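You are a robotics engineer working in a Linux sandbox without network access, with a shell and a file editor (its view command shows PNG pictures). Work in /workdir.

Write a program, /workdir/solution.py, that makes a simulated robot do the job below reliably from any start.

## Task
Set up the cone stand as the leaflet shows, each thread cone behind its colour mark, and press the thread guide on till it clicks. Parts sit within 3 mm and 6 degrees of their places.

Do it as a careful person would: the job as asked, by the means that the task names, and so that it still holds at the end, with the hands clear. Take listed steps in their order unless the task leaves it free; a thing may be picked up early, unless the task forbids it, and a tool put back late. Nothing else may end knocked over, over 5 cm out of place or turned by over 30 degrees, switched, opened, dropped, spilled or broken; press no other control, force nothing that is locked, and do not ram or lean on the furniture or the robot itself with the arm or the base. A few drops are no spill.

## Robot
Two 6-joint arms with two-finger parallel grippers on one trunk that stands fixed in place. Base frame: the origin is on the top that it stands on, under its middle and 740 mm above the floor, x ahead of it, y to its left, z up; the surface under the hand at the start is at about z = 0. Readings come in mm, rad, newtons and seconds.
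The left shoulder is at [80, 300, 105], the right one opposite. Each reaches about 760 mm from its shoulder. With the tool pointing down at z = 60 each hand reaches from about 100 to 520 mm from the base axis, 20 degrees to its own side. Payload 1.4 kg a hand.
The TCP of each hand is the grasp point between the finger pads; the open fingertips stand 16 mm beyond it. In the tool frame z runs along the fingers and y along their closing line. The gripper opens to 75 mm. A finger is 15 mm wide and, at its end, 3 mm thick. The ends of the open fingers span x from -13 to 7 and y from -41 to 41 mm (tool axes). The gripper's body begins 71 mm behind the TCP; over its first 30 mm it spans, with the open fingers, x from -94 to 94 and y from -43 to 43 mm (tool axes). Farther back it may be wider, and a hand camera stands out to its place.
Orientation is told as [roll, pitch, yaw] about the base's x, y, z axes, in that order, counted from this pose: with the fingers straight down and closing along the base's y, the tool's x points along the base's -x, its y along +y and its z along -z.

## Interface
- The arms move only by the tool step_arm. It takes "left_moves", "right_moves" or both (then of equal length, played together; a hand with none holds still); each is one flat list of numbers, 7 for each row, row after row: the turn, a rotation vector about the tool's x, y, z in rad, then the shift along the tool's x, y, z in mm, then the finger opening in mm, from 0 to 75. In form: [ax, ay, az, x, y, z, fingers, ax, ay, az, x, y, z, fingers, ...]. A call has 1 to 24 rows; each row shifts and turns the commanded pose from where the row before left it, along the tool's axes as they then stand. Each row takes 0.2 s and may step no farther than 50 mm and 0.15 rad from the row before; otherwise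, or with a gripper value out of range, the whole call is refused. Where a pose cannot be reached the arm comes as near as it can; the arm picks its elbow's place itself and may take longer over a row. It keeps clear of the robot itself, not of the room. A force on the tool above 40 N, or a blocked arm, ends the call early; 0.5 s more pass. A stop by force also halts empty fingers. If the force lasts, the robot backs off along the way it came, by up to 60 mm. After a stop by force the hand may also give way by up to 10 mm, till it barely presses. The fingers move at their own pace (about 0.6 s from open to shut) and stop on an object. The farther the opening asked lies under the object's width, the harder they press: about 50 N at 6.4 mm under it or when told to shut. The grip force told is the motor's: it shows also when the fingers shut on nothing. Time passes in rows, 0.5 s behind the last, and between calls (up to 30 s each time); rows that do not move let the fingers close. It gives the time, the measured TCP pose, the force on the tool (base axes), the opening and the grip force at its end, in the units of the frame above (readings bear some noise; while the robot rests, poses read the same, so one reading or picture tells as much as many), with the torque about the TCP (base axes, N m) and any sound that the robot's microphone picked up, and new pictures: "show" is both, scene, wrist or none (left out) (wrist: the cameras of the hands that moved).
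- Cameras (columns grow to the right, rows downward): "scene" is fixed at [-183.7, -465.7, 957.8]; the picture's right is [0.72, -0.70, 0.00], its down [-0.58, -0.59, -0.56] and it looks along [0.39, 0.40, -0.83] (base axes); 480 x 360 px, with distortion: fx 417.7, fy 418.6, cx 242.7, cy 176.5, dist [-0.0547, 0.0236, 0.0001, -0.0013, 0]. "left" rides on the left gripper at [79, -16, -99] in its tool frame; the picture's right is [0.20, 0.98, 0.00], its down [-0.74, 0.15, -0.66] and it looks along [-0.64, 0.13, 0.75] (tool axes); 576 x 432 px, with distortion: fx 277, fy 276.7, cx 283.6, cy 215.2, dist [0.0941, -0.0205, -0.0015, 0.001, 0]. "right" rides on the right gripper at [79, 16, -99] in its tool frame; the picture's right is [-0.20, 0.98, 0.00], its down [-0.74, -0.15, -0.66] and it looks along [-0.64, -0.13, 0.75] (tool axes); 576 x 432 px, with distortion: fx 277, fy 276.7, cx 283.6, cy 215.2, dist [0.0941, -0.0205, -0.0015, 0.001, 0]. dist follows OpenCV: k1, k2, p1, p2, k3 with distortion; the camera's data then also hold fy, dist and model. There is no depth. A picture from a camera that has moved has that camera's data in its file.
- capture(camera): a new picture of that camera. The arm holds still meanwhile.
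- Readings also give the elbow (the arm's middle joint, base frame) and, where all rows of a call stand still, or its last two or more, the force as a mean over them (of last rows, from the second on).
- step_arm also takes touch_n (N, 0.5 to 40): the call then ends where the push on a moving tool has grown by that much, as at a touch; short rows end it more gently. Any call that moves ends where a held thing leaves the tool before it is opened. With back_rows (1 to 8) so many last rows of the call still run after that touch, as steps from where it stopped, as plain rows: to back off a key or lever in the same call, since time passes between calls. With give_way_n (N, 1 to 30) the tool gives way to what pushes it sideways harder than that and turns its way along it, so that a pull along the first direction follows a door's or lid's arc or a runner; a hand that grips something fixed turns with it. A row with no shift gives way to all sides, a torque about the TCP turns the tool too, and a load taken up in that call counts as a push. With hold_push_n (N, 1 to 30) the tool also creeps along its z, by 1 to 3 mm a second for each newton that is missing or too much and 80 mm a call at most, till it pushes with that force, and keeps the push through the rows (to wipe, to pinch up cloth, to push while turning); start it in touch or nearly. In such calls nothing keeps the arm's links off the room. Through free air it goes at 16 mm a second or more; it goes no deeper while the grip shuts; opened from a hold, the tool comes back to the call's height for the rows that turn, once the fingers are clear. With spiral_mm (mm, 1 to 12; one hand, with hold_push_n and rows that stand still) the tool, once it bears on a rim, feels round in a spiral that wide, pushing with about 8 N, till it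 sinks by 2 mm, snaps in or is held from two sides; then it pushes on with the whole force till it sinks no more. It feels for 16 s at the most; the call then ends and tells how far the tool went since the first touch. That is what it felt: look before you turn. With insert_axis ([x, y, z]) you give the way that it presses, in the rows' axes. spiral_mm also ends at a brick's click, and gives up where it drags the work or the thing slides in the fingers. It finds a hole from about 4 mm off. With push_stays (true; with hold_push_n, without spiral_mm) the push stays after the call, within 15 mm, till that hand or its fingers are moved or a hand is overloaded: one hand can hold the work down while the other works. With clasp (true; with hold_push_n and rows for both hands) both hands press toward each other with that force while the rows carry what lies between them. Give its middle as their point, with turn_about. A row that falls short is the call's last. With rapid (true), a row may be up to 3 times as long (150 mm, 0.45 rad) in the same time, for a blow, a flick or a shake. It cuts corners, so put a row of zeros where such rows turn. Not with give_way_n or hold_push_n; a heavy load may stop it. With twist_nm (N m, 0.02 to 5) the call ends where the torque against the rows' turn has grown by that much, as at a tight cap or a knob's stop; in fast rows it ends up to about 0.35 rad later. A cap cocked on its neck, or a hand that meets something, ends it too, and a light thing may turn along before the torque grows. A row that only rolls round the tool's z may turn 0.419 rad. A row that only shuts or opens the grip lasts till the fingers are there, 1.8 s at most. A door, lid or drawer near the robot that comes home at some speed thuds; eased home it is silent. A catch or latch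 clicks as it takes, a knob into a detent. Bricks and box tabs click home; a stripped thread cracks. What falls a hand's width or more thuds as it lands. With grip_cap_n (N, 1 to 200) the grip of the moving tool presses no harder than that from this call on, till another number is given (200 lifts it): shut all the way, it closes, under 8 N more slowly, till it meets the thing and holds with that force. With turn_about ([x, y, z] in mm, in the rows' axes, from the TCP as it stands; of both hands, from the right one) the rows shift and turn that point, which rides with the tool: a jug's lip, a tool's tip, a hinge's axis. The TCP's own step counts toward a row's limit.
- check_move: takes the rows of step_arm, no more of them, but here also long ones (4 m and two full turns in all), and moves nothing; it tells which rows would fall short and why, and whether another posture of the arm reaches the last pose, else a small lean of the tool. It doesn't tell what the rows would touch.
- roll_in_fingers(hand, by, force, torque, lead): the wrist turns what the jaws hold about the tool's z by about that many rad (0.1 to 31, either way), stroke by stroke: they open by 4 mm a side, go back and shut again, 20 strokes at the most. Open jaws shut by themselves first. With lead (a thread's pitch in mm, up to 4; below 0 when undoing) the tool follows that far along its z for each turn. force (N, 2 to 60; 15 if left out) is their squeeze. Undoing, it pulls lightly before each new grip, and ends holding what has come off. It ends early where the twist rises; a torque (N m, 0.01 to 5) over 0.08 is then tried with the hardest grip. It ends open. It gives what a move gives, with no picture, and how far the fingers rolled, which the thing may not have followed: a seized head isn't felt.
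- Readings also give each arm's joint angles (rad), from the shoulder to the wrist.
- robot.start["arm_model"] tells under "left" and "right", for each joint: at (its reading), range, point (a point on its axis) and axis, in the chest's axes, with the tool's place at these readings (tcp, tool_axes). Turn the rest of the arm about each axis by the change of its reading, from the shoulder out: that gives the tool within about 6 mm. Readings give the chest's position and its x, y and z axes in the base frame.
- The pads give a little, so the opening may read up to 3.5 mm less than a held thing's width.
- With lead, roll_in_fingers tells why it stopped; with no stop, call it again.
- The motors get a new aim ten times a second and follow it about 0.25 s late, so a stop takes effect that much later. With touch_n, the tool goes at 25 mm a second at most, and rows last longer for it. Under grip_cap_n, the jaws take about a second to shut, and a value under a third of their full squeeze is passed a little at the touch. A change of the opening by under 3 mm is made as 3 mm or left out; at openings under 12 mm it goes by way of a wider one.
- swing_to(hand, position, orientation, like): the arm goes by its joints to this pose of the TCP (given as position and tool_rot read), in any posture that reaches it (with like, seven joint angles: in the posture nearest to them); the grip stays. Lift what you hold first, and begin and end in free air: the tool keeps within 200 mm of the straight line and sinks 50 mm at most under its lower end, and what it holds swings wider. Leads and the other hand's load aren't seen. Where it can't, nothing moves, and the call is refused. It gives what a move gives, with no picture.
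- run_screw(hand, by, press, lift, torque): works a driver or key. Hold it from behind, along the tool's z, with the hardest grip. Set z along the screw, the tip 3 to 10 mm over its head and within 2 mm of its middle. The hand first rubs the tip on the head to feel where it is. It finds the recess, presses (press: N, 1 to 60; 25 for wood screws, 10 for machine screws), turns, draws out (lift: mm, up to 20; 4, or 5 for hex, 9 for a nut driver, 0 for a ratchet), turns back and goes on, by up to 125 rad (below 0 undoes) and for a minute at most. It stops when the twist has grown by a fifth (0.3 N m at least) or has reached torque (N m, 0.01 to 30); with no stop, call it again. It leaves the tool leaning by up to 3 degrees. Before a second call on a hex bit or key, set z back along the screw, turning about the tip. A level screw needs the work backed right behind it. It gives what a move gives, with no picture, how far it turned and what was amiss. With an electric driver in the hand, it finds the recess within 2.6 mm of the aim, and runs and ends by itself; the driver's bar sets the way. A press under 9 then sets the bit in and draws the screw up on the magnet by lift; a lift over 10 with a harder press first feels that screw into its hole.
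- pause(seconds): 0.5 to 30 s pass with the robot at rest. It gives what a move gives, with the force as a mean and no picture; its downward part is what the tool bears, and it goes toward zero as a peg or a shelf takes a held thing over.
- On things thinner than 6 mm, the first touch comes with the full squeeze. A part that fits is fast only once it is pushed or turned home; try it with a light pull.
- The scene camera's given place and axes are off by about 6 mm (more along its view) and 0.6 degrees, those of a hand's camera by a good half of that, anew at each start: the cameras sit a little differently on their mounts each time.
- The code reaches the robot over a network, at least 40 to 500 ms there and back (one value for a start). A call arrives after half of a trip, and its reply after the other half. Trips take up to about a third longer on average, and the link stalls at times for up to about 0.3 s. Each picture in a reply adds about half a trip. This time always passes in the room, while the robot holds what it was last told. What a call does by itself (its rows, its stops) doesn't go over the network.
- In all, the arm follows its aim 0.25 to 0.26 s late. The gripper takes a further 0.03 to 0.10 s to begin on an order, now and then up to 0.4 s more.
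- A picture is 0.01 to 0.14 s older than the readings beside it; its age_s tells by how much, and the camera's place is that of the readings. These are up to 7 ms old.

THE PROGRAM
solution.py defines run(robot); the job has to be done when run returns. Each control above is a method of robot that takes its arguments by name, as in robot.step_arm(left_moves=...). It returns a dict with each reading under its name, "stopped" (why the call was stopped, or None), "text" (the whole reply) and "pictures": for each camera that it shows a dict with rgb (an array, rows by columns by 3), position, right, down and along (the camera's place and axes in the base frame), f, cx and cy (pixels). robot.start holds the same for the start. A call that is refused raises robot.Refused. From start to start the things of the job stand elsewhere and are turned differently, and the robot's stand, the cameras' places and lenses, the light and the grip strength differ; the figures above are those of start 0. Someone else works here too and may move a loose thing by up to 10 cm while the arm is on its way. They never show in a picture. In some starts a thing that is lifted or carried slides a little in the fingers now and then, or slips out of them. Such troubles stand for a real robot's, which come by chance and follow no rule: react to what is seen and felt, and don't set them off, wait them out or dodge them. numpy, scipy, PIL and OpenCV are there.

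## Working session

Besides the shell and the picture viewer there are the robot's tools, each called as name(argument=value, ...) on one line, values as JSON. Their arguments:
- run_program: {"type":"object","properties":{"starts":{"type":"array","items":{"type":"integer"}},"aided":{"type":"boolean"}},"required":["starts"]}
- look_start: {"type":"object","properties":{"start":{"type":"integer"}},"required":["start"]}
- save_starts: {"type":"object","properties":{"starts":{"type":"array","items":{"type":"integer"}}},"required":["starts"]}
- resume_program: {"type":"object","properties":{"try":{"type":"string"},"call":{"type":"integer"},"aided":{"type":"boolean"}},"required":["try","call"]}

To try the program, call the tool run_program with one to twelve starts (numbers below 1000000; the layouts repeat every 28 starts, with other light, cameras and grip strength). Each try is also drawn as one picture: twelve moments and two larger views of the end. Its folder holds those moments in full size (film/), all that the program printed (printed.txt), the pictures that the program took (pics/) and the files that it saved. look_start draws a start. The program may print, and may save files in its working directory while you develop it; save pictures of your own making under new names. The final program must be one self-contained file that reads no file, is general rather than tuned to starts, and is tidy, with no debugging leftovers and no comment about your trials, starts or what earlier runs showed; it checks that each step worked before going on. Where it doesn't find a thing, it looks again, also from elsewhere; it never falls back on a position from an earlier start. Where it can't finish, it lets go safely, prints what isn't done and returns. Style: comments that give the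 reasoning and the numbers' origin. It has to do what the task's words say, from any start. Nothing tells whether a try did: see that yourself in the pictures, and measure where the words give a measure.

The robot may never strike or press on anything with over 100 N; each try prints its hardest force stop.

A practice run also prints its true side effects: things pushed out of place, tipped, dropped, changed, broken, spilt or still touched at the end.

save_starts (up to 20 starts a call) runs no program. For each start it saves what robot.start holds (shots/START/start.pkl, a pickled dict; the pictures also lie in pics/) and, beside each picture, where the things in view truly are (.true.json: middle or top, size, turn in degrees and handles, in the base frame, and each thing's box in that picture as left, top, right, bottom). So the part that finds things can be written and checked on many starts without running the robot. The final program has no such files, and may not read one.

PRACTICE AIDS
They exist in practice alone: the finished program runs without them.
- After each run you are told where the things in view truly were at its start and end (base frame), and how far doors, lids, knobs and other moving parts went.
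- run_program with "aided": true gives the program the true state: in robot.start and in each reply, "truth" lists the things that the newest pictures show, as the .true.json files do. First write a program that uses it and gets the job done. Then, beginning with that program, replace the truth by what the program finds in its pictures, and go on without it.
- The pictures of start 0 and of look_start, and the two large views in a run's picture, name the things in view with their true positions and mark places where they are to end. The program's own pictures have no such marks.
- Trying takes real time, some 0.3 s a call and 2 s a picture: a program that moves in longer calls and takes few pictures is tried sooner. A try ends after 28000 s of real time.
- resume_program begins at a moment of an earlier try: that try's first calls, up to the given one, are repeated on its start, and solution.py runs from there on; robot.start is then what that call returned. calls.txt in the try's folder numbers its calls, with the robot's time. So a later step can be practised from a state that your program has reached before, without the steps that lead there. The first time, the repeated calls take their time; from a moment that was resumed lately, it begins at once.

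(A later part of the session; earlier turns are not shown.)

```bash
cd /workdir && for r in runs/03[34]_start* runs/027_start*; do echo -n "${r#runs/} "; grep -B6 "press #" $r/dev.log | grep -E "see .* rel" | tail -1 | sed 's/.*see/see/' | cut -c1-200; done; cat src/f_seeing.py | sed -n 225,407p
```

```text
033_start224 see #869 v2 base d[-0.3  0.1  0.4] 0.1deg s0.88 n299 | guide d[ 0.2 -0.1  1.2] 2.0deg s0.80 n147 rel [  0.1   0.2 190.8] [0.  1.9] 
033_start226 see #610 v2 base d[-0.1  0.3  0.5] 0.2deg s0.93 n266 | guide d[0.1 0.  1.5] 2.1deg s0.87 n150 rel [  0.2  -0.3 191. ] [1.1 1.6] 
033_start228 see #600 v2 base d[ 0.5 -0.5 -0.2] 1.0deg s0.94 n234 | guide d[ 3.4 -1.7  0.7] 2.3deg s0.85 n143 rel [  0.1  -0.2 190.9] [-0.3  1.1] 
033_start230 see #594 v2 base d[-0.4  0.7  0.1] 0.4deg s0.91 n251 | guide d[0.4 1.8 0.7] 0.6deg s0.80 n140 rel [  0.1   0.2 190.6] [ 0.8 -0.4] 
033_start232 see #1253 v2 base d[-0.2  1.7  0.7] 0.1deg s0.86 n283 | guide d[-0.2  1.5  1.1] 1.1deg s0.73 n142 rel [  0.3   0.2 190.5] [ 0.3 -0.9] 
033_start235 see #618 v2 base d[-0.3  0.5  0.3] 0.2deg s0.87 n252 | guide d[-0.6  0.9  0.9] 1.3deg s0.83 n135 rel [  0.2   0.  190.6] [ 0.7 -0.6] 
033_start236 see #648 v2 base d[-0.4  0.5  0.4] 0.3deg s0.94 n269 | guide d[-1.4  0.5  1.6] 2.3deg s0.88 n155 rel [ -0.2  -0.4 191.3] [0.5 2.4] 
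033_start239 see #602 v2 base d[0.4 0.1 0.6] 0.3deg s0.95 n279 | guide d[ 0.4 -0.6  1.5] 3.3deg s0.80 n157 rel [  0.2  -0.2 190.9] [-0.1  3. ] 
033_start242 see #585 v2 base d[ 0.4  0.6 -0.1] 0.2deg s0.86 n160 | guide d[-0.4 -0.2  0.4] 0.6deg s0.76 n148 rel [  1.   -0.2 190.5] [-0.3  0.1] 
033_start243 see #617 v2 base d[0.3 0.3 0.6] 0.1deg s0.89 n276 | guide d[ 0.1 -0.2  1.4] 3.0deg s0.88 n133 rel [  0.7  -0.6 190.9] [-0.1  2.8] 
033_start244 see #569 v2 base d[-0.3  0.4  0.1] 0.7deg s0.87 n211 | guide d[-2.9 -0.2  1.4] 1.7deg s0.71 n149 rel [  0.4  -0.6 191.3] [0.8 2. ] 
033_start247 see #729 v2 base d[-0.3 -1.3 -1.3] 0.4deg s0.93 n261 | guide d[0.6 0.2 0.2] 0.7deg s0.82 n145 rel [ -0.4   0.2 191.5] [0.7 0.3] 
034_start252 see #603 v2 base d[-0.7 -0.1  0.3] 0.4deg s0.93 n195 | guide d[ 0.3 -0.   0.9] 0.8deg s0.74 n116 rel [  0.4   0.1 190.6] [0.6 0.2] 
034_start255 see #624 v2 base d[ 0.2 -0.5  0.6] 0.2deg s0.90 n203 | guide d[ 0.1 -1.2  2. ] 2.8deg s0.81 n166 rel [  0.2  -0.2 191.5] [-0.4  2.4] 
034_start257 see #564 v2 base d[ 0.3 -0.5  0. ] 0.2deg s0.91 n275 | guide d[ 0.8 -0.5  1. ] 1.6deg s0.75 n150 rel [  0.1  -0.2 190.9] [0.7 1. ] 
034_start259 see #588 v2 base d[0.  0.9 0.5] 0.4deg s0.87 n205 | guide d[1.3 1.6 1.1] 1.6deg s0.79 n128 rel [ -0.2   0.3 190.6] [0.4 1.3] 
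034_start260 see #589 v2 base d[0.1 0.4 0.5] 0.3deg s0.92 n193 | guide d[-0.2  1.   0.8] 1.4deg s0.82 n140 rel [  0.2   0.1 190.3] [-0.3  1.2] 
034_start261 see #617 v2 base d[0.4 0.5 1.2] 0.3deg s0.89 n275 | guide d[0.2 1.  1.8] 2.4deg s0.82 n146 rel [  0.2  -0.  190.7] [-0.   2.1] 
034_start262 see #600 v2 base d[ 0.6 -0.8 -0.3] 0.2deg s0.86 n201 | guide d[ 0.1 -1.6  1. ] 1.2deg s0.72 n155 rel [ -0.1   0.1 191.4] [-0.6 -0.9] 
034_start265 see #650 v2 base d[-0.5  0.7  0.2] 0.5deg s0.87 n278 | guide d[-1.4  1.9  0.6] 1.2deg s0.85 n139 rel [ -0.1   0.2 190.5] [ 0.3 -0.3] 
034_start274 see #578 v2 base d[0.4 0.5 0.6] 0.4deg s0.90 n294 | guide d[-1.   0.8  1.9] 2.6deg s0.84 n152 rel [  0.4  -0.5 191.4] [-0.1  2.7] 
034_start277 see #559 v2 base d[-0.2 -0.1  0.3] 0.2deg s0.82 n210 | guide d[-0.  -0.7  1.1] 0.3deg s0.80 n150 rel [  0.2  -0.1 190.8] [-0.2  0.1] 
034_start278 see #564 v2 base d[-0.2 -0.4  0.3] 0.2deg s0.88 n194 | guide d[ 0.3 -0.9  1. ] 1.8deg s0.88 n144 rel [  0.6   0.  190.7] [-0.   1.6] 
034_start279 see #574 v2 base d[ 0.2 -0.   0.1] 0.2deg s0.93 n193 | guide d[-0.3 -0.6  0.6] 0.8deg s0.82 n133 rel [  0.3  -0.1 190.5] [-0.1  0.7] 
027_start168 see #604 v1 base d[-1.2 -0.3 -0. ] 0.4deg s0.89 n101 | guide d[-0.6  0.3  1.7] 1.4deg s0.75 n74 rel [ -0.9  -0.4 191.8] [0.6 0.7] 
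027_start170 see #573 v2 base d[0.1 0.8 1.2] 0.2deg s0.91 n277 | guide d[0.  1.2 2.3] 2.1deg s0.80 n147 rel [  0.1  -0.  191.1] [0.7 2. ] 
027_start171 see #606 v2 base d[-0.6  0.7  1. ] 0.5deg s0.87 n211 | guide d[-2.1  0.4  2.3] 0.8deg s0.82 n164 rel [  0.4  -0.  191.3] [-0.1  0.9] 
027_start173 see #582 v2 base d[ 0.9 -0.3  0.1] 0.2deg s0.87 n168 | guide d[ 0.8 -0.7  1.1] 1.0deg s0.80 n169 rel [  0.3  -0.1 191. ] [-0.1  0.8] 
027_start174 see #598 v2 base d[-0.3  1.2  0.3] 0.4deg s0.90 n266 | guide d[-0.4  2.2  0.7] 1.2deg s0.82 n137 rel [ -0.3   0.2 190.4] [ 0.7 -1. ] 
027_start175 see #589 v2 base d[0.2 0.8 0.3] 0.2deg s0.93 n256 | guide d[-0.7  0.8  1.7] 1.7deg s0.83 n161 rel [  0.4  -0.2 191.4] [-0.3  1.5] 
027_start177 see #640 v2 base d[0.1 1.4 0.7] 0.7deg s0.92 n255 | guide d[-2.3  1.2  1.2] 1.2deg s0.81 n127 rel [  0.7  -0.3 190.5] [0.7 1.7] 
027_start178 see #579 v2 base d[ 1.  -0.4  0.5] 0.2deg s0.88 n258 | guide d[ 1.3 -0.5  1.3] 1.2deg s0.73 n153 rel [ -0.6   0.1 190.8] [ 0.1 -0.5] 
027_start179 see #591 v2 base d[-0.4  0.3  0.3] 0.1deg s0.94 n254 | guide d[-0.7  0.3  0.9] 1.1deg s0.80 n116 rel [  0.4  -0.4 190.6] [ 1.1 -0.6] 
027_start180 see #595 v2 base d[ 0.4  0.4 -0.3] 0.2deg s0.89 n219 | guide d[1.3 0.3 0.6] 0.8deg s0.81 n133 rel [  0.    0.5 190.9] [-0.3  0.5] 
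027_start181 see #577 v2 base d[-0.  -0.3 -0.3] 0.3deg s0.92 n216 | guide d[-0.9 -0.3  0.7] 0.8deg s0.79 n150 rel [  0.2  -0.3 191. ] [0.4 0.8] 
                thing, = fit(chosen, [Thing(kind, guess @ twist, doubt)], others, reaches=(10, 10, 7, 4, 3, 2))
                found.append((thing.support - handicap, thing))
        return max(found, key=lambda pair: pair[0])[1]

    def detect(self, views, kind, number, known, area=TABLE, stances=None):
        """Up to `number` things of a kind that the views show, besides the `known` things."""
        found, leads = [], 30 if kind in (GUIDE, MAST) else 6 + 2 * number       # thin things give many false leads

        def offer(thing, enough):
            """False fits have up to half of their outline met, true ones mostly over three quarters."""
            middle = apply(thing.place, kind.middle)
            apart = all(norm(middle - apply(t.place, t.kind.middle)) > 22 for t in known + found if t.kind.look == kind.look)
            possible = apart and np.vstack(thing.solids())[:, 2].min() > -12
            if len(found) < number and possible and thing.support > enough and thing.count > (100 if kind is MAST else 35):
                found.append(thing)

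        for group in stances or [shifted(kind.headed(s), z * UP) for s in kind.stances for z in kind.levels]:
            tried = []
            for guess in islice(self.candidates(views, kind, group, known + found, area), leads):
                tried.append(self.refine(views, kind, guess, known + found))
                offer(tried[-1], 0.8)
                if len(found) == number:
                    return found
            for thing in sorted(tried, key=lambda t: -t.support)[:2 * number]:
                offer(self.refine(views, kind, thing.place, known + found, kind.round), 0.6)
            if len(found) == number:
                break
        return found

    def find_fallen(self, views, kind, number):
        """Loose parts, wherever they lie. The mast lands on its foot and topples from there, which tells its ends apart."""
        if kind is not MAST:
            return self.detect(views, kind, number, self.scene.loose())
        foot = self.scene.mast_foot
        found = self.detect(views, MAST, 1, self.scene.loose(), foot[:2, None] + (-240, 240))
        for thing in found:
            ways = thing.place, thing.place @ about(X, np.pi, MAST_LENGTH * UP)
            thing.place = min(ways, key=lambda place: norm((where(place) - foot)[:2]))
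        return found

    def fills(self, views, thing):
        """Whether a thing's look fills its outline; that tells more than edges do where dark stands on dark."""
        others = [s for t in self.scene.loose() if t not in (thing, self.scene.stand) for s in t.solids()]
        hits = []
        for view in views:
            inside = cv2.erode(1 - view.blot(np.ones_like(view.free), thing.solids()[:1], 1), np.ones((7, 7), np.uint8))
            hits += list(view.likeness(thing.kind.look)[view.blot(inside & view.free, others, 1) > 0] > -0.5)
        return len(hits) < 60 or np.mean(hits) > 0.55

    def confirm(self, views, thing):
        """Whether a thing is still there, which holds unless near views show otherwise. Its pose is kept up."""
        kind = thing.kind
        views = [v for v in views if norm(apply(thing.place, kind.middle) - where(v.camera)) < 380 + kind.radius]
        if not views or (thing.seat is not None and kind is HOLDER):
            return self.fills(views, thing)
        found = self.refine(views, kind, thing.place, [t for t in self.scene.loose() if t is not thing])
        if found.shown > 30 and not found.convincing:
            return False
        if found.shown > 30 and thing.seat is None:
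            thing.place = found.place
        self.scene.update()
        return thing.seat is None or found.shown <= 30 or norm(where(found.place) - where(thing.place)) < 9

    def take_stock(self, views, doubted):
        """Brings the scene in line with these views. Returns the missing kinds of part, and the base if it is missing.

        Mounted parts can't get away, so only those in `doubted` are checked.
        """
        scene, missing = self.scene, []

        def seek(kind, near, stances=None, without=None):
            known = [t for t in scene.loose() if t is not without and not (without is scene.stand and t.seat is not None)]
            return self.detect(views, kind, 1, known, np.asarray(near)[:2, None] + (-130, 130), stances)

        for thing in [t for t in scene.loose() if not isinstance(t.kind, Part)]:     # faint things stay as known if not found
            if not self.confirm(views, thing):
                headings = about(UP, yaw_of(thing.place) + np.arange(-45, 46, 5) * DEG)
                found = seek(thing.kind, where(thing.place), [headings], thing)
                thing.place = found[0].place if found else thing.place
                missing += [thing.kind] * (thing is scene.stand and not found)
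                scene.update()
        socket = scene.of(TRAY)[0].place @ pose(MAST_PLACE)
        for thing in [t for t in scene.loose() if isinstance(t.kind, Part) and (t.seat is None or t in doubted)]:
            if thing.kind is MAST and scene.mast_in_tray:      # too faint against the wood to be ruled out by pictures
                thing.place = socket
            elif not self.confirm(views, thing):
                scene.things.remove(thing)
        aloft = {MAST: [socket, scene.stand.place @ pose(PLATE_TOP * UP)],
                 GUIDE: [t.place @ pose((MAST_LENGTH - GUIDE.depth) * UP) for t in scene.of(MAST) if t.seat is not None]}
        for kind in (PAD, HOLDER, *CONES.values(), GUIDE, MAST):
            number = (len(SPINDLES) if kind in (PAD, HOLDER) else 1) - len(scene.of(kind))
            if number:
                found = [self.refine(views, kind, place, scene.loose()) for place in aloft.get(kind, ())]
                found = [t for t in found if t.support > 0.75 and t.count > 35][:1] or self.find_fallen(views, kind, number)
                scene.things += found
                missing += [kind] * (len(found) < number)
        for kind, parts in ((CONE_TRAY, list(CONES.values())), (REST, [GUIDE])):
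            places = [where(t.place) for t in scene.things if t.kind in parts]
            if places and not scene.of(kind):
                scene.things += seek(kind, np.mean(places, 0))
        if not scene.of(LEAFLET):
            scene.things += seek(LEAFLET, where(scene.stand.place) + 230 * X, [about(UP, np.arange(-40, 41, 5) * DEG)])
        if scene.of(LEAFLET):
            del scene.walls[1:]
        return missing

    def search(self, spots, views=(), doubted=()):
        """Looks round these spots and takes stock; while something is missing, it looks farther afield."""
        scene, views, missing = self.scene, list(views), list(CONES.values())
        for stage in range(4):
            scene.floor = UNKNOWN_HEIGHT if set(missing) & set(CONES.values()) else 55.0     # a holder on a tray
            for arm in scene.arms:
                for spot in spots:
                    views += self.look_round(arm, spot, int(arm.sign * spot[1] > -180) + int(arm.sign * spot[1] > -40))
            before = scene.loose()
            missing = self.take_stock(views, doubted) if views else missing
            if not missing:
                break
            if stage == 0:      # where they were, or where their like are kept
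                homes = [TRAY if kind in (PAD, HOLDER, MAST) else REST if kind is GUIDE else CONE_TRAY for kind in missing]
                spots = [*spots[-1:], *(where(t.place) for t in before if t not in scene.things or t.kind in homes)][:4]
            else:
                spots = grid([(400,), (180,), ()][stage - 1], np.arange(-520, 400, 180), (20,))
        scene.floor = 55.0 if missing else 30.0
        scene.stand_found = scene.stand.kind not in missing
        if not scene.stand_found:
            raise Trouble("the base is not to be seen")

    @staticmethod
    def expected(thing, arm):
        """A thing as a fit's first guess. In a hand it is free mainly to pivot about the closing line, and to slide."""
        if not arm:
            return Thing(thing.kind, thing.place, spread(1 if thing.kind is MAST else 4, 3))
        to_part = carried(inverse(arm.grip.tool))
        doubt = spread((0.5, 1.2, 0.7) if thing.kind is MAST else (3, 4, 2), (2, 0.8, 2))
        return Thing(thing.kind.held, thing.place, to_part @ doubt @ to_part.T)

    @staticmethod
    def slipped(views, arm, guess, others):
        """The best fit for a load that has swung between the fingertips or slid down, sought in steps of 8 and 12 mm.

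        The guide may also have rolled about its rod. Small slips are likelier than large ones.
        """
        pivot = arm.tool @ pose(PINCH)
        spare = np.vstack(guess.solids())[:, 2].max() - where(pivot)[2]      # it can slide till its top leaves the fingers
        slips = grid(np.arange(-48, 49, 8), np.arange(0, max(25, spare), 12))
        places = pivot @ about(Y, slips[:, 0] / guess.kind.radius) @ inverse(pivot) @ guess.place
        trials = list(zip(shifted(places, -slips[:, 1:] * UP), slips.clip(-24, 24) ** 2 @ (1e-4, 2e-4)))
        if guess.kind is GUIDE:
            rolls = about(X, np.arange(-90, 91, 15) * DEG, ROD_HEIGHT * UP) @ pose(-ROD_HEIGHT * UP)
            trials += [(guess.place @ roll, 0.03) for roll in rolls]
        found = [(fit(views, [Thing(guess.kind, place, 2 * guess.doubt)], others, (14, 7, 3, 2), 2)[0], handicap)
                 for place, handicap in trials]
        return max(found, key=lambda pair: pair[0].count / (pair[0].shown + 5) - pair[1])[0]

    def measure(self, views, thing, with_stand=False):
        """Refits a thing that should be about where it is believed to be, and the stand if asked; returns the fit."""
        scene = self.scene
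        scene.update()
        arm = next((arm for arm in scene.arms if arm.load is thing), None)
        members = [t for t in scene.assembly() if with_stand and t is not thing]
        others = [t for t in scene.things if t is not thing and t not in members]
        # A cone has nearly 2 mm of play on its holder, the mast next to none in its socket.
        stand = [Thing(t.kind, t.place, spread(0.7, 3) if t is scene.stand else spread(0.1, 0.2) if t.kind is MAST
                       else spread(0.3, (1.2, 1.2, 0.4)), t.seat) for t in members]
        guess, reaches = self.expected(thing, arm), (22, 10, 5, 3, 2, 2)
        found = fit(views, stand + [guess], others, reaches, 2)
        if arm and found[-1].support < 0.6:
            guess.place = self.slipped(views, arm, guess, others + found[:-1]).place
            again = fit(views, stand + [guess], others, reaches[1:], 1)
            found = again if again[-1].support > max(found[-1].support + 0.15, 0.67) else found
        if with_stand:
            scene.stand_found = found[0].convincing or found[0].shown < 30
            if not scene.stand_found:
                raise Trouble("the base is not where it was")
            scene.stand.place = found[0].place
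        if not (found[-1].convincing or (arm and found[-1].support > 0.4)):       # the fingers feel that a load is there
            raise Trouble(f"the {thing.kind.name} is not where it was")
        thing.place = found[-1].place
        if arm:
            arm.grip = Grip(0 * UP, inverse(thing.place) @ arm.tool, 0 * UP, arm.grip.width)
        scene.update()
        return found[-1]
```

```bash
cd /workdir && sed -n 1,224p src/f_seeing.py; cat m1.py
```

```text
# ---------------------------------------------------------------- seeing

def fingers_kind(opening):
    """The fingers' outlines; farther back than these, the real fingers are rounded."""
    solids = finger_solids(opening)
    keeps = (lambda p, eye: p[:, 2] > -10.4,
             lambda p, eye: (p[:, 2] < -11.8) & (p[:, 2] > np.where(p[:, 0] < -5, -24, -38)))
    return Kind("fingers", "dark", solids, [Outline(s, DARK, keep=keeps[k % 2]) for k, s in enumerate(solids)])


def levelled(place):
    return about(UP, yaw_of(place), where(place))


class Calibration:
    """Finds the arms' errors from sightings of things that stand on the table, all seen from several postures."""

    def __init__(self, arms):
        self.arms, self.sightings, self.cuts, self.cost = arms, [], set(), 0.0

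    def add(self, view, landmark, seen):
        """A landmark that someone has moved shows as a jump in the misfit; its sightings are then cut in two."""
        weight = np.linalg.cholesky(np.linalg.inv(seen.doubt + spread((0.12, 0.12, 1e4 if seen.kind.round else 0.12), 0.6))).T
        self.sightings.append((view.arm, view.reading, landmark, inverse(view.camera) @ seen.place, weight))
        best = self.solve(self.cuts)
        if best[0] > self.cost + 30:
            options = [self.solve(self.cuts | {k}) for k, s in enumerate(self.sightings) if s[2] is landmark]
            best = min([(best[0] - 15, *best[1:])] + options[1:], key=lambda option: option[0])
        self.cost, self.cuts, errors, places = best
        for arm, values in zip(self.arms, errors):
            arm.errors = values
        for (_, _, thing, _, _), place in zip(self.sightings, places):
            thing.place = place

    def solve(self, cuts):
        arms, readings, landmarks, seen, weights = zip(*self.sightings)
        readings, seen, weights = np.array(readings), np.array(seen), np.array(weights)
        keys = [(id(mark), sum(c <= k and landmarks[c] is mark for c in cuts)) for k, mark in enumerate(landmarks)]
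        firsts = [keys.index(key) for key in dict.fromkeys(keys)]
        index = np.array([firsts.index(keys.index(key)) for key in keys])
        mine = [np.array([a is arm for a in arms]) for arm in self.arms]
        # A tray or the base lies flat on the table; a cone stands on its tray or, less likely, beside it.
        sizes = np.array([(1e-4, 1e-4, 1, 100, 100, 0.2) if landmarks[k].kind.flat else (0.01, 0.01, 1, 100, 100, 2)
                          for k in firsts])

        def believed(errors):
            cameras = np.empty_like(seen)
            for arm, rows, values in zip(self.arms, mine, errors):
                if rows.any():
                    cameras[rows] = arm.true_camera(readings[rows], values)
            return cameras @ seen

        guesses = levelled(believed([arm.errors for arm in self.arms])[firsts])
        guesses[:, 2, 3] = [0 if landmarks[k].kind.flat else BOARD_TOP for k in firsts]
        split = 2 * len(ERROR_SIZES)

        def unpack(x):
            return x[:split].reshape(2, -1) * ERROR_SIZES, nudged(guesses, x[split:].reshape(-1, 6) * sizes)[index]

        def misfit(x):
            errors, places = unpack(x)
            return np.r_[(weights @ step_between(believed(errors), places)[..., None]).ravel(), x]

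        start = np.r_[np.ravel([arm.errors / ERROR_SIZES for arm in self.arms]), np.zeros(sizes.size)]
        result = least_squares(misfit, start, loss="soft_l1", f_scale=3, x_scale="jac", ftol=1e-3, max_nfev=20)
        return (result.cost, cuts, *unpack(result.x))


UNKNOWN_HEIGHT = 120.0      # the cones' tops; only the mast and the leaflet are taller
TABLE = ((60, 640), (-780, 480))      # x and y of what the hands can reach on it


class Eyes:
    """Takes pictures and keeps the scene's things in line with them."""

    def __init__(self, robot, scene):
        self.robot, self.scene = robot, scene
        self.postures = {arm: [] for arm in scene.arms}      # from where each arm has looked round lately

    def measure_mount(self, arm, picture):
        """The camera sits some 3 mm off its given place; the fingers in its picture show where."""
        fingers, = fit([View(picture, arm.given_mount)], [Thing(fingers_kind(arm.width), HERE, spread(0.3, 3.6))],
                       reaches=(14, 10, 7, 5, 3, 2))
        if fingers.support > arm.mount_support:
            arm.mount, arm.mount_support = inverse(fingers.place) @ arm.given_mount, fingers.support

    def picture(self, arm):
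        picture = self.robot.capture(camera=arm.side)["pictures"][arm.side]
        arm.reading = camera_of(picture) @ inverse(arm.given_mount)
        if arm.mount_support < 0.85 and arm.width > 70:
            self.measure_mount(arm, picture)
        self.scene.update()
        view, other = View(picture, arm.camera), self.scene.other(arm)
        view.arm, view.reading = arm, arm.reading
        view.blot(view.free, [b[0] for b in arm.bodies(arm.q[None], loaded=False)[:5]], 4)
        view.blot(view.free, [b[0] for b in other.bodies(other.q[None], loaded=False)], 3)
        return view

    def travel(self, arm, goal):
        """Moves an arm to these joint angles if there is a clear way."""
        path = self.scene.way(arm, goal)
        if path is not None:
            arm.follow(path)
        return path is not None

    def go_to_see(self, arm, point, distance, **wishes):
        """Brings an arm's camera before a point; tells whether that could be done."""
        return any(self.travel(arm, goal) for goal in islice(self.scene.viewpoints(arm, point, distance, **wishes), 3))

    def look_round(self, arm, point, count):
        """Up to `count` views of the things round a point, each from a new posture."""
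        near = [t for t in self.scene.things if norm((where(t.place) - point)[:2]) < 100]
        for _ in range(0 if arm.load else count):
            self.park(self.scene.other(arm))
            if self.go_to_see(arm, point, 260, seen=self.postures[arm], through=near):
                self.postures[arm] = self.postures[arm][-7:] + [arm.q]
                view = self.picture(arm)
                view.blot(view.free, [s for a in self.scene.arms if a.load for s in a.load.solids()], 6)
                yield view

    def park(self, arm):
        """Folds an arm up at its own side, high over the trays. An arm with a load stays where it is."""
        tool = about(UP, arm.sign * 50 * DEG, arm.chain.foot) @ shifted(aimed(0, 32 * DEG), (190, 0, 225))
        if not arm.load and norm(arm.angles_for(tool) - arm.q) > 0.1:
            self.travel(arm, arm.angles_for(tool))

    @staticmethod
    def candidates(views, kind, stances, known=(), area=TABLE):
        """Rough poses of a kind, best first; what the `known` things of the same look cover does not count."""
        greys = {"dark": ("dark",), "metal": ("dark", "pale", "metal"), "pale": ("pale",)}.get(kind.look, (kind.look,))
        alike = [s for t in known if t.kind.look in greys for s in t.solids()]
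        images = [view.blot(view.likeness(kind.look), alike, 2) for view in views]
        spots = grid(*(np.arange(*ends, kind.pitch) for ends in area), (0,))
        for thing in (t for t in known if t.kind is LEAFLET):      # its edge and its drawings would pass for parts
            spots = spots[Obstacles(thing.solids()).gap([spots[:, None] + 15 * UP]) > 20]
        if len(kind.cores) == 1 and not kind.flat:     # the look of its middle rules out most spots
            centres = spots + apply(stances, kind.middle).mean(0)
            votes = np.array([view.lookup(image, view.local(centres)) / norm(view.local(centres)) ** 2
                              for view, image in zip(views, images)])
            likely, blotted = votes.sum(0) > 0.1 * np.abs(votes).sum(0), ~votes.any(0)
            spots = spots[likely | blotted if kind is MAST else likely]       # the mast may lie across the base
        return sweep(views, images, kind, stances, spots, (10 if kind is GUIDE else 50) * DEG)    # its hub tells no heading

    def sight(self, view, kind, last=None):
        """A landmark in a single view whose camera may be degrees and centimetres off."""
        if last is None:
            stances = kind.headed(HERE)
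            middle, reach = where(view.camera) + 240 * unit(view.camera[:3, 2] * (1, 1, 0)), 230
        else:          # 100 mm for someone's doing, and some more for the arm's error
            stances = about(UP, yaw_of(last) + np.arange(-30, 31, 5) * DEG)[:1 if kind.round else None]
            middle, reach = where(last), 130
        guesses = self.candidates([view], kind, shifted(stances, BOARD_TOP * kind.round * UP),
                                  area=middle[:2, None] + (-reach, reach))
        found = [fit([view], [Thing(kind, guess, spread(4, 20))], reaches=(16, 11, 7, 5, 3, 2, 2))[0]
                 for guess in islice(guesses, 4)]
        best = max(found, key=lambda t: t.count * t.support, default=None)
        return best if best and best.support > 0.66 and best.count > (30 if kind.round else 70) else None

    def survey(self):
        """Finds the base, the pad tray and the cones, and calibrates both arms on them; returns the views."""
        scene, (left, right) = self.scene, self.scene.arms
        scene.floor, scene.things = UNKNOWN_HEIGHT, []
        calibration, landmarks, views = Calibration(scene.arms), {}, []
        plain, cones = base(), list(CONES.values())

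        def study(view, kinds):
            views.append(view)
            for kind in kinds:
                view.camera = view.arm.camera
                found = self.sight(view, kind, landmarks[kind].place if kind in landmarks else None)
                if found:
                    if kind not in landmarks:
                        landmarks[kind] = Thing(kind, found.place)
                        scene.things.append(landmarks[kind])
                    calibration.add(view, landmarks[kind], found)

        def middle(kinds):
            return np.mean([apply(landmarks[k].place, k.middle) for k in kinds if k in landmarks], 0)

        for arm, kinds, heading in ((left, [FULL_TRAY], -15), (right, cones, -30), (right, [plain], 40)):
            for aside, radius in ((0, 130), (-28, 130), (28, 130), (0, 210), (-45, 190), (45, 190)):
                if not all(kind in landmarks for kind in kinds):
                    if self.travel(arm, arm.angles_for(arm.drawn_in((heading + aside) * DEG, radius))):
                        study(self.picture(arm), kinds)
            if not any(kind in landmarks for kind in kinds):
                raise Trouble(f"the {kinds[0].name} is not to be seen")
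        # The table stands in a corner, whose right wall is 235 mm or more past the middle of the cones. Till the
        # leaflet is found, a wider one is taken to stand close behind the base.
        scene.walls = [block(3000, 200, 0, 1000) + (middle(cones)[1] - 210 - 100) * Y,
                       LEAFLET.solids[0] * (1, 1.5, 1) + middle([plain]) + 140 * X]
        for arm, kinds, count in ((right, [plain], 4), (right, cones, 3), (right, [FULL_TRAY], 1), (left, [plain], 4),
                                  (left, [FULL_TRAY], 4)):
            for view in self.look_round(arm, middle(kinds), count):
                study(view, kinds)
        for view in views:
            view.camera = view.arm.true_camera(view.reading, view.arm.errors)
        scene.stand, tray = landmarks[plain], landmarks[FULL_TRAY]
        tray.kind = TRAY
        scene.things += [Thing(PAD, tray.place @ pose(p)) for p in PAD_PLACES] + [Thing(MAST, tray.place @ pose(MAST_PLACE))]
        return views

    def read_marks(self, views):
        """The colours of the base's marks, in the order of the spindles."""
        spots = apply(self.scene.stand.place, np.array([m.mean(0) for m in marks()]))
        likes = {colour: sum(v.lookup(v.likeness(colour), v.local(spots)) for v in views) for colour in CONES}
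        return max(permutations(CONES), key=lambda order: sum(likes[colour][k] for k, colour in enumerate(order)))

    @staticmethod
    def refine(views, kind, guess, others, leaning=False):
        """Fits one thing in the views that show it best; if that looks promising, its lookalikes are tried as well.

        A part may also be `leaning` on a tray's edge, by more than a fit finds from an upright guess.
        """
        doubt = spread(10, 6) if isinstance(kind, Part) else spread((0.2, 0.2, 4), (8, 8, 0.7))
        lookalikes = kind.lookalikes
        if kind is MAST:      # it mirrors the wood, but it either stands in a socket or lies on a face
            doubt, lookalikes = (spread(0.7, 2), ()) if lean_of(guess) < 10 * DEG else (spread((10, 10, 0.7), 6), lookalikes)
        chosen = [views[k] for k in clearest(views, apply(guess, np.vstack(kind.cores)), 3)] or views[-1:]
        leans = pose(kind.middle) @ about(lathe((1, 0), count=6), 20 * DEG) @ pose(-kind.middle)
        found = []
        for twist, handicap in [(HERE, 0), *lookalikes, *((lean, 0.08) for lean in leans if leaning)]:
            if not found or found[0][1].support > 0.38:
exec(open('ml.py').read())
for f in sys.argv[1:]:
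    job,views,th=load('/workdir/runs/'+f);_CFG['draw']=1
    try: job.eyes.measure(views,th[-1],len(th)>1)
    except Trouble as e: L(e)
```

```bash
cd /workdir && sed -n 150,301p src/c_vision.py; sed -n 120,160p devhooks.py; cat fake.py
```

```text
        c = rows[:, :3]
        self.view, self.tone, self.weight, self.pixels = view, rows[:, 6:10], rows[:, 10], view.pixels(c)
        self.tangent = unit(view.pixels(c + 0.1 * rows[:, 3:6]) - self.pixels)
        self.outward = self.tangent[:, ::-1] * (1, -1)
        per_mm = np.stack([((view.pixels(c + 0.05 * axis) - self.pixels) * self.outward).sum(1) / 0.05
                           for axis in to_camera[:3, :3].T], 1)
        self.slopes = np.c_[np.cross(apply(back, c), per_mm), per_mm]    # outward pixels per unit of a step

    def consensus(self, contrast, roughness, reach):
        """How far out each edge lies if the whole outline is shifted to where it fits best.

        That is where it meets the most contrast, and where no edges of the ground run on into it.
        """
        shifts = grid(*[np.arange(-reach, reach + 1)] * 2)
        shifts = shifts[norm(shifts) <= reach]
        strength = np.tanh(cv2.GaussianBlur(contrast, (5, 1), 1.0).clip(0) / (3 * FAINTEST)) - np.tanh(roughness / (3 * FAINTEST))
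        outs = self.outward @ shifts.T
        score = self.weight @ np.take_along_axis(strength, outs.round().astype(int) + reach, 1) / self.weight.sum()
        return outs[:, (score - 0.15 * (norm(shifts) / reach) ** 2).argmax(), None]

    def measure(self, reach, whole=False):
        """How far out each edge truly lies (pixels), and whether one was found within reach.

        Matching the outline as a `whole` first keeps a thin thing's one side from being taken for its other.
        """
        if not len(self.pixels):
            return np.zeros(0), np.zeros(0, bool)
        s = np.arange(-reach - 2, reach + 3.0)
        across = self.pixels[:, None] + s[None, :, None] * self.outward[:, None]
        colours = sum(self.view.colours(across + k * self.tangent[:, None]) for k in (-1.2, 0, 1.2)) / 3
        grey = np.log((colours[..., 2] + 8) / (colours[..., 0] + 8)) * colours.mean((1, 2))[:, None]
        change, level = colours[:, :-2] - colours[:, 2:], (colours[:, :-2] + colours[:, 2:]).mean(2) + 30
        fall = np.where(self.tone[:, :3].any(1)[:, None], np.einsum("nsc,nc->ns", change, self.tone[:, :3]),
                        np.abs(change).mean(2)) + self.tone[:, 3:] * (grey[:, :-2] - grey[:, 2:])
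        contrast = (fall / level)[:, 1:-1]
        peak = (fall[:, 1:-1] >= fall[:, :-2]) & (fall[:, 1:-1] > fall[:, 2:]) & (contrast > FAINTEST)
        odd = s[2:-2] / reach
        if whole:
            inside = across[:, 2:-2] - 3 * self.outward[:, None]
            one, other = (self.view.colours(inside + k * self.tangent[:, None]) for k in (-1.5, 1.5))
            roughness = np.abs(one - other).mean(2) / ((one + other).mean(2) + 30)
            odd = (s[2:-2] - self.consensus(contrast, roughness, reach)) / 3
        merit = peak * (np.abs(odd) < 2) * np.sqrt(np.clip(contrast, 0, 0.3)) * np.exp(-0.5 * odd ** 2)
        k, n = merit.argmax(1) + 1, np.arange(len(fall))
        before, at, after = fall[n, k - 1], fall[n, k], fall[n, k + 1]
        fraction = 0.5 * (before - after) / np.minimum(before - 2 * at + after, -1e-6)
        return s[k + 1] + np.clip(fraction, -0.5, 0.5) + BLEED * (self.tone[:, 0] * self.tone[:, 3] < 0), merit.max(1) > 0


class Thing:
    """A kind of thing at a pose that is known to within the covariance `doubt`."""

    def __init__(self, kind, place, doubt=None, seat=None):
        self.kind, self.place, self.doubt = kind, place, doubt
        self.seat = seat                      # for a part that is mounted, its pose on the base
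        self.shown, self.count = 0, 0         # how many of its outline points a fit sought, and found in place
        self.support = 0.0                    # the share of those found

    @property
    def convincing(self):
        """Whether a fit found the thing. A base that is off along its length would still meet its long edges."""
        return self.count >= 20 and self.support > (0.66 if self.kind.name == "base" and self.shown > 150 else 0.5)

    def solids(self):
        return [apply(self.place, s) for s in self.kind.solids]


VIEW_DOUBT = spread(0.3, 2.0)      # how far two calibrated views may disagree about a thing
SWELL = 0.25                       # pixels by which blur may widen or narrow a thing; so size tells little of distance


def fit(views, things, others=(), reaches=(9, 6, 3, 2), whole=0):
    """Refines some things' poses on their edges and returns them as new things, in the first view's frame.

    A thing with a seat rides on the first thing, and counts toward its support. Each further view may be a little
    off as a whole; what it then tells is how the things lie to each other. The first `whole` rounds match outlines
    as a whole.
    """
    count, pivot = len(things), things[0].place
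    riding = np.array([t.seat is not None for t in things])
    guesses = [t.place if t.seat is None else t.seat for t in things] + [pivot] * len(views[1:])
    doubts = [t.doubt for t in things] + [VIEW_DOUBT] * len(views[1:])
    prior, poses = np.linalg.inv(block_diag(*doubts, SWELL ** 2 * np.eye(count * len(views)))), np.array(guesses)

    def places():
        return np.where(riding[:, None, None], poses[0] @ poses[:count], poses[:count])

    for number, reach in enumerate(reaches):
        slopes, columns, now = [], [], places()
        for v, view in enumerate(views):
            shift = poses[count + v - 1] @ inverse(pivot) if v else HERE
            scene = [(t.kind, shift @ p) for t, p in [*zip(things, now), *((t, t.place) for t in others)]]
            for k, (kind, place) in enumerate(scene[:count]):
                edges = Edges(view, kind.outlines, place, kind.screens(view, place, scene[:k] + scene[k + 1:]))
                slope = np.zeros((len(edges.weight), len(poses), 6))
                slope[:, k] = edges.slopes * (1, 1, not kind.round, 1, 1, 1)
                if riding[k]:
                    slope[:, 0] = edges.slopes @ carried(poses[k])
                if v:
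                    slope[:, count + v - 1] = edges.slopes @ carried(inverse(pivot) @ now[k])
                slopes.append(slope.reshape(-1, 6 * len(poses)))
                columns.append((*edges.measure(reach, number < whole), edges.weight, np.full(len(slope), k)))
        slope = np.c_[np.vstack(slopes), block_diag(*[np.ones((len(s), 1)) for s in slopes])]
        offset, seen, weight, owner = map(np.concatenate, zip(*columns))
        step, drift = np.zeros(len(prior)), np.r_[step_between(np.array(guesses), poses).ravel(), np.zeros(len(slopes))]
        for scale in reach * np.array([1.0, 0.5, 0.3, 0.22, 0.22]):
            trust = seen * weight / (1 + ((offset - slope @ step) / scale) ** 2) ** 2
            trust = trust / (0.5 + 0.15 * reach) ** 2     # neighbouring points err together
            information = (slope.T * trust) @ slope + prior
            step = np.linalg.solve(information, (slope.T * trust) @ offset - prior @ drift)
        poses = nudged(poses, step[:6 * len(poses)].reshape(-1, 6))
    met, doubt = seen & (np.abs(offset - slope @ step) < 0.9), np.linalg.inv(information)
    results = [Thing(t.kind, place, doubt[6 * k:6 * k + 6, 6 * k:6 * k + 6]) for k, (t, place) in enumerate(zip(things, places()))]
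    for k, result in enumerate(results):
        mine = (owner == k) | (riding[owner] & (k == 0))
        result.shown, result.count = mine.sum(), (met & mine).sum()
        result.support = weight[met & mine].sum() / max(weight[mine].sum(), 1e-9)
    return results


def clearest(views, corners, count):
    """The indices of those views that show the most of some points, from nearest."""
    merits = np.array([v.lookup(v.free, v.local(corners)).mean() / norm(corners.mean(0) - where(v.camera)) for v in views])
    return [k for k in np.argsort(-merits)[:count] if merits[k] > 0.4 * merits.max()]


def sweep(views, images, kind, stances, spots, apart):
    """Rough poses, best first, at which the images (+1 like the kind, -1 unlike, 0 unknown) show its shape.

    Poses at one spot differ by the angle `apart` at least.
    """
    scores, pitch = np.zeros((len(stances), len(spots))), kind.pitch
    cells = np.unique((spots / (10 * pitch)).round(), axis=0, return_inverse=True)[1].ravel()
    shapes = [(core, 1 / len(kind.cores)) for core in kind.cores] + [(hole, -0.25) for hole in kind.holes]
    for cell in range(cells.max(initial=-1) + 1):      # the outline hardly changes within a cell
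        near = cells == cell
        places = shifted(stances, spots[near].mean(0))
        chosen = clearest(views, apply(places[::7], np.vstack(kind.cores)).reshape(-1, 3), 3)
        for view, image in ((views[v], images[v]) for v in chosen):
            shifts = ((spots[near] - spots[near].mean(0)) @ view.camera[:3, :3])[:, None]
            for k, to_camera in enumerate(inverse(view.camera) @ places):
                for shape, weight in shapes:
                    rim, along = silhouette(apply(to_camera, shape), 2.5 * pitch / norm(where(to_camera)))
                    if len(rim):
                        out = 0.8 * pitch * unit(np.cross(along, rim))
                        contrast = view.lookup(image, rim - out + shifts) - view.lookup(image, rim + out + shifts)
                        scores[k, near] += weight * contrast.mean(1) / (len(chosen) + 0.5)
    while scores.size and scores.max() > 0.1:
        k, n = np.unravel_index(scores.argmax(), scores.shape)
        yield shifted(stances[k], spots[n])
        similar = norm(step_between(stances[k], stances)[:, :3]) < apart
        scores[np.ix_(similar, norm(spots - spots[n]) < 4 * pitch)] = 0
    def go2(arm,tool):
        name=arm.load and arm.load.kind.name.split()[-1]
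        if name in todo:
            todo.remove(name);job.eyes.park(job.scene.other(arm));path=job.scene.way(arm,arm.angles_for(tool))
            if path is not None:
                arm.follow(path[:max(2,int(len(path)*rs.uniform(.3,.9)))]);job.scene.update();L('DROP',name,'at',apply(arm.load.place,arm.load.kind.middle).round())
                o=arm.opening;arm.fingers(arm.width+(22 if name=='pad' else 16));arm.fingers(arm.opening);arm.fingers(o);raise Trouble('drill')
        go(arm,tool)
    def choose2(things):
        kinds={s.kind for s in open_seats()};whole=any(t.kind is GUIDE for t in things) and len(things)==len([t for t in job.scene.things if isinstance(t.kind,Part) and t.seat is None])
        if HOLDER in kinds and 'holder' in plan.get('drop',[]) and 'holder' not in todo and HOLDER not in tries:
            odd=[t for t in job.scene.of(HOLDER) if t.seat is None and (lean_of(t.place)>45*DEG or t is job.eyes.__dict__.get('odd'))]
            if odd: job.eyes.odd=odd[0];things=[t for t in things if t is odd[0]]
        r=choose(things)
        if whole and r is None:
            kind=open_seats()[0].kind;tries[kind]=tries.get(kind,0)+1
            if tries[kind]>1 and kind not in (MAST,GUIDE): L('GIVEN UP',kind.name);skip.add(kind);return choose(things)
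            if tries[kind]>1: L('GIVEN UP',kind.name);raise Enough
        return r
    job.go=go2;job.choose=choose2;exec(plan.get('code',''),dict(globals(),job=job))
after(Job,'__init__',lambda r,t,self,robot:drill(self) if _CFG.get('drill') else None)
def _truth(r,t,self,views,*a):
    if _CFG.get('drill'): L('    truth:','; '.join('%s %s l%s'%(x['name'].replace('thread ','').replace('cone h','h').replace('felt ',''),np.round(x.get('centre',[0])).astype(int),x.get('tilt')) for x in _ALL.values() if 'shirt' not in x['name'] and 'board' not in x['name']));_ALL.clear()
_ALL={}
after(Eyes,'take_stock',_truth)
after(Eyes,'picture',lambda r,t,*a:_ALL.update({(x['name'],*(np.round(np.array(x.get('centre',[0]))/8) if 'pad' in x['name'] or 'holder' in x['name'] else ())):x for x in _TRUTH}))
after(Job,'get_clear',lambda *a:_ALL.clear())
# runs the job's logic on a perfect robot, from a snapshot
exec(open("/workdir/lib.py").read())
exec(open('/workdir/devtail.py').read())
_LOG[0]=sys.stdout;_CFG.update(dir='/workdir/v/ov',nodump=1)
class Fake(Replayer):
    def __init__(s): s.n=0;s.start=None;s.rows=0
    def step_arm(s,**k):
        s.n+=1;r=dict(stopped=None,clock=s.rows*.2)
        for a in s.job.arms:
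            p,w=a.reading,a.width
            for row in np.reshape(k.get(a.side+'_moves',[]),(-1,7)): p=nudged(p,row[:6]);w=row[6];s.rows+=1
            if 'grip_cap_n' in k and a.side+'_moves' in k: w=s.want
            elif a.load: w=a.width
            r.update({a.side+'_position':where(p),a.side+'_tool_rot':Rotation.from_matrix((p@inverse(DOWNWARD))[:3,:3]).as_euler('xyz'),a.side+'_opening':w,a.side+'_gripper_force':20.*bool(a.load),a.side+'_force':[0,0,0]})
        return r
def fakejob(f):
    R=_R[0]=Fake();job=R.job=restore(R,f);job.eyes.picture=lambda arm:job.scene.update();job.eyes.fills=lambda *a:True
    job.eyes.measure=lambda v,t,*a:(job.scene.update(),setattr(t,'place',shifted(t.place,max(0,-np.vstack(t.solids())[:,2].min())*UP)),t)[2];job.eyes.search=lambda *a,**k:None
    return job
_pick=Job.pick
def pick(self,arm,thing,grip,tool): _R[0].want=thing.kind.shut or grip.width;_pick(self,arm,thing,grip,tool)
Job.pick=pick
Arm.press=lambda self,done:setattr(self,'heard','snap')
_L=L
def L(*a):
    if not ' '.join(map(str,a[:2])).startswith(('  appr','  sink','  grip','  watcher True')): _L(*a)
if __name__=='__main__' and sys.argv[0]=='fake.py':
  for run in sys.argv[1:]:
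    f=min(glob.glob('/workdir/runs/%s*/snap/*.pkl'%run),key=lambda f:int(f.split('/')[-1][:-4]));job=fakejob(f);L(run);_CFG["troubles"]=0
    for k in range(2):
        try: job.work();job.leave();break
        except Trouble as t: L('!!',t)
    L(job.report())
```

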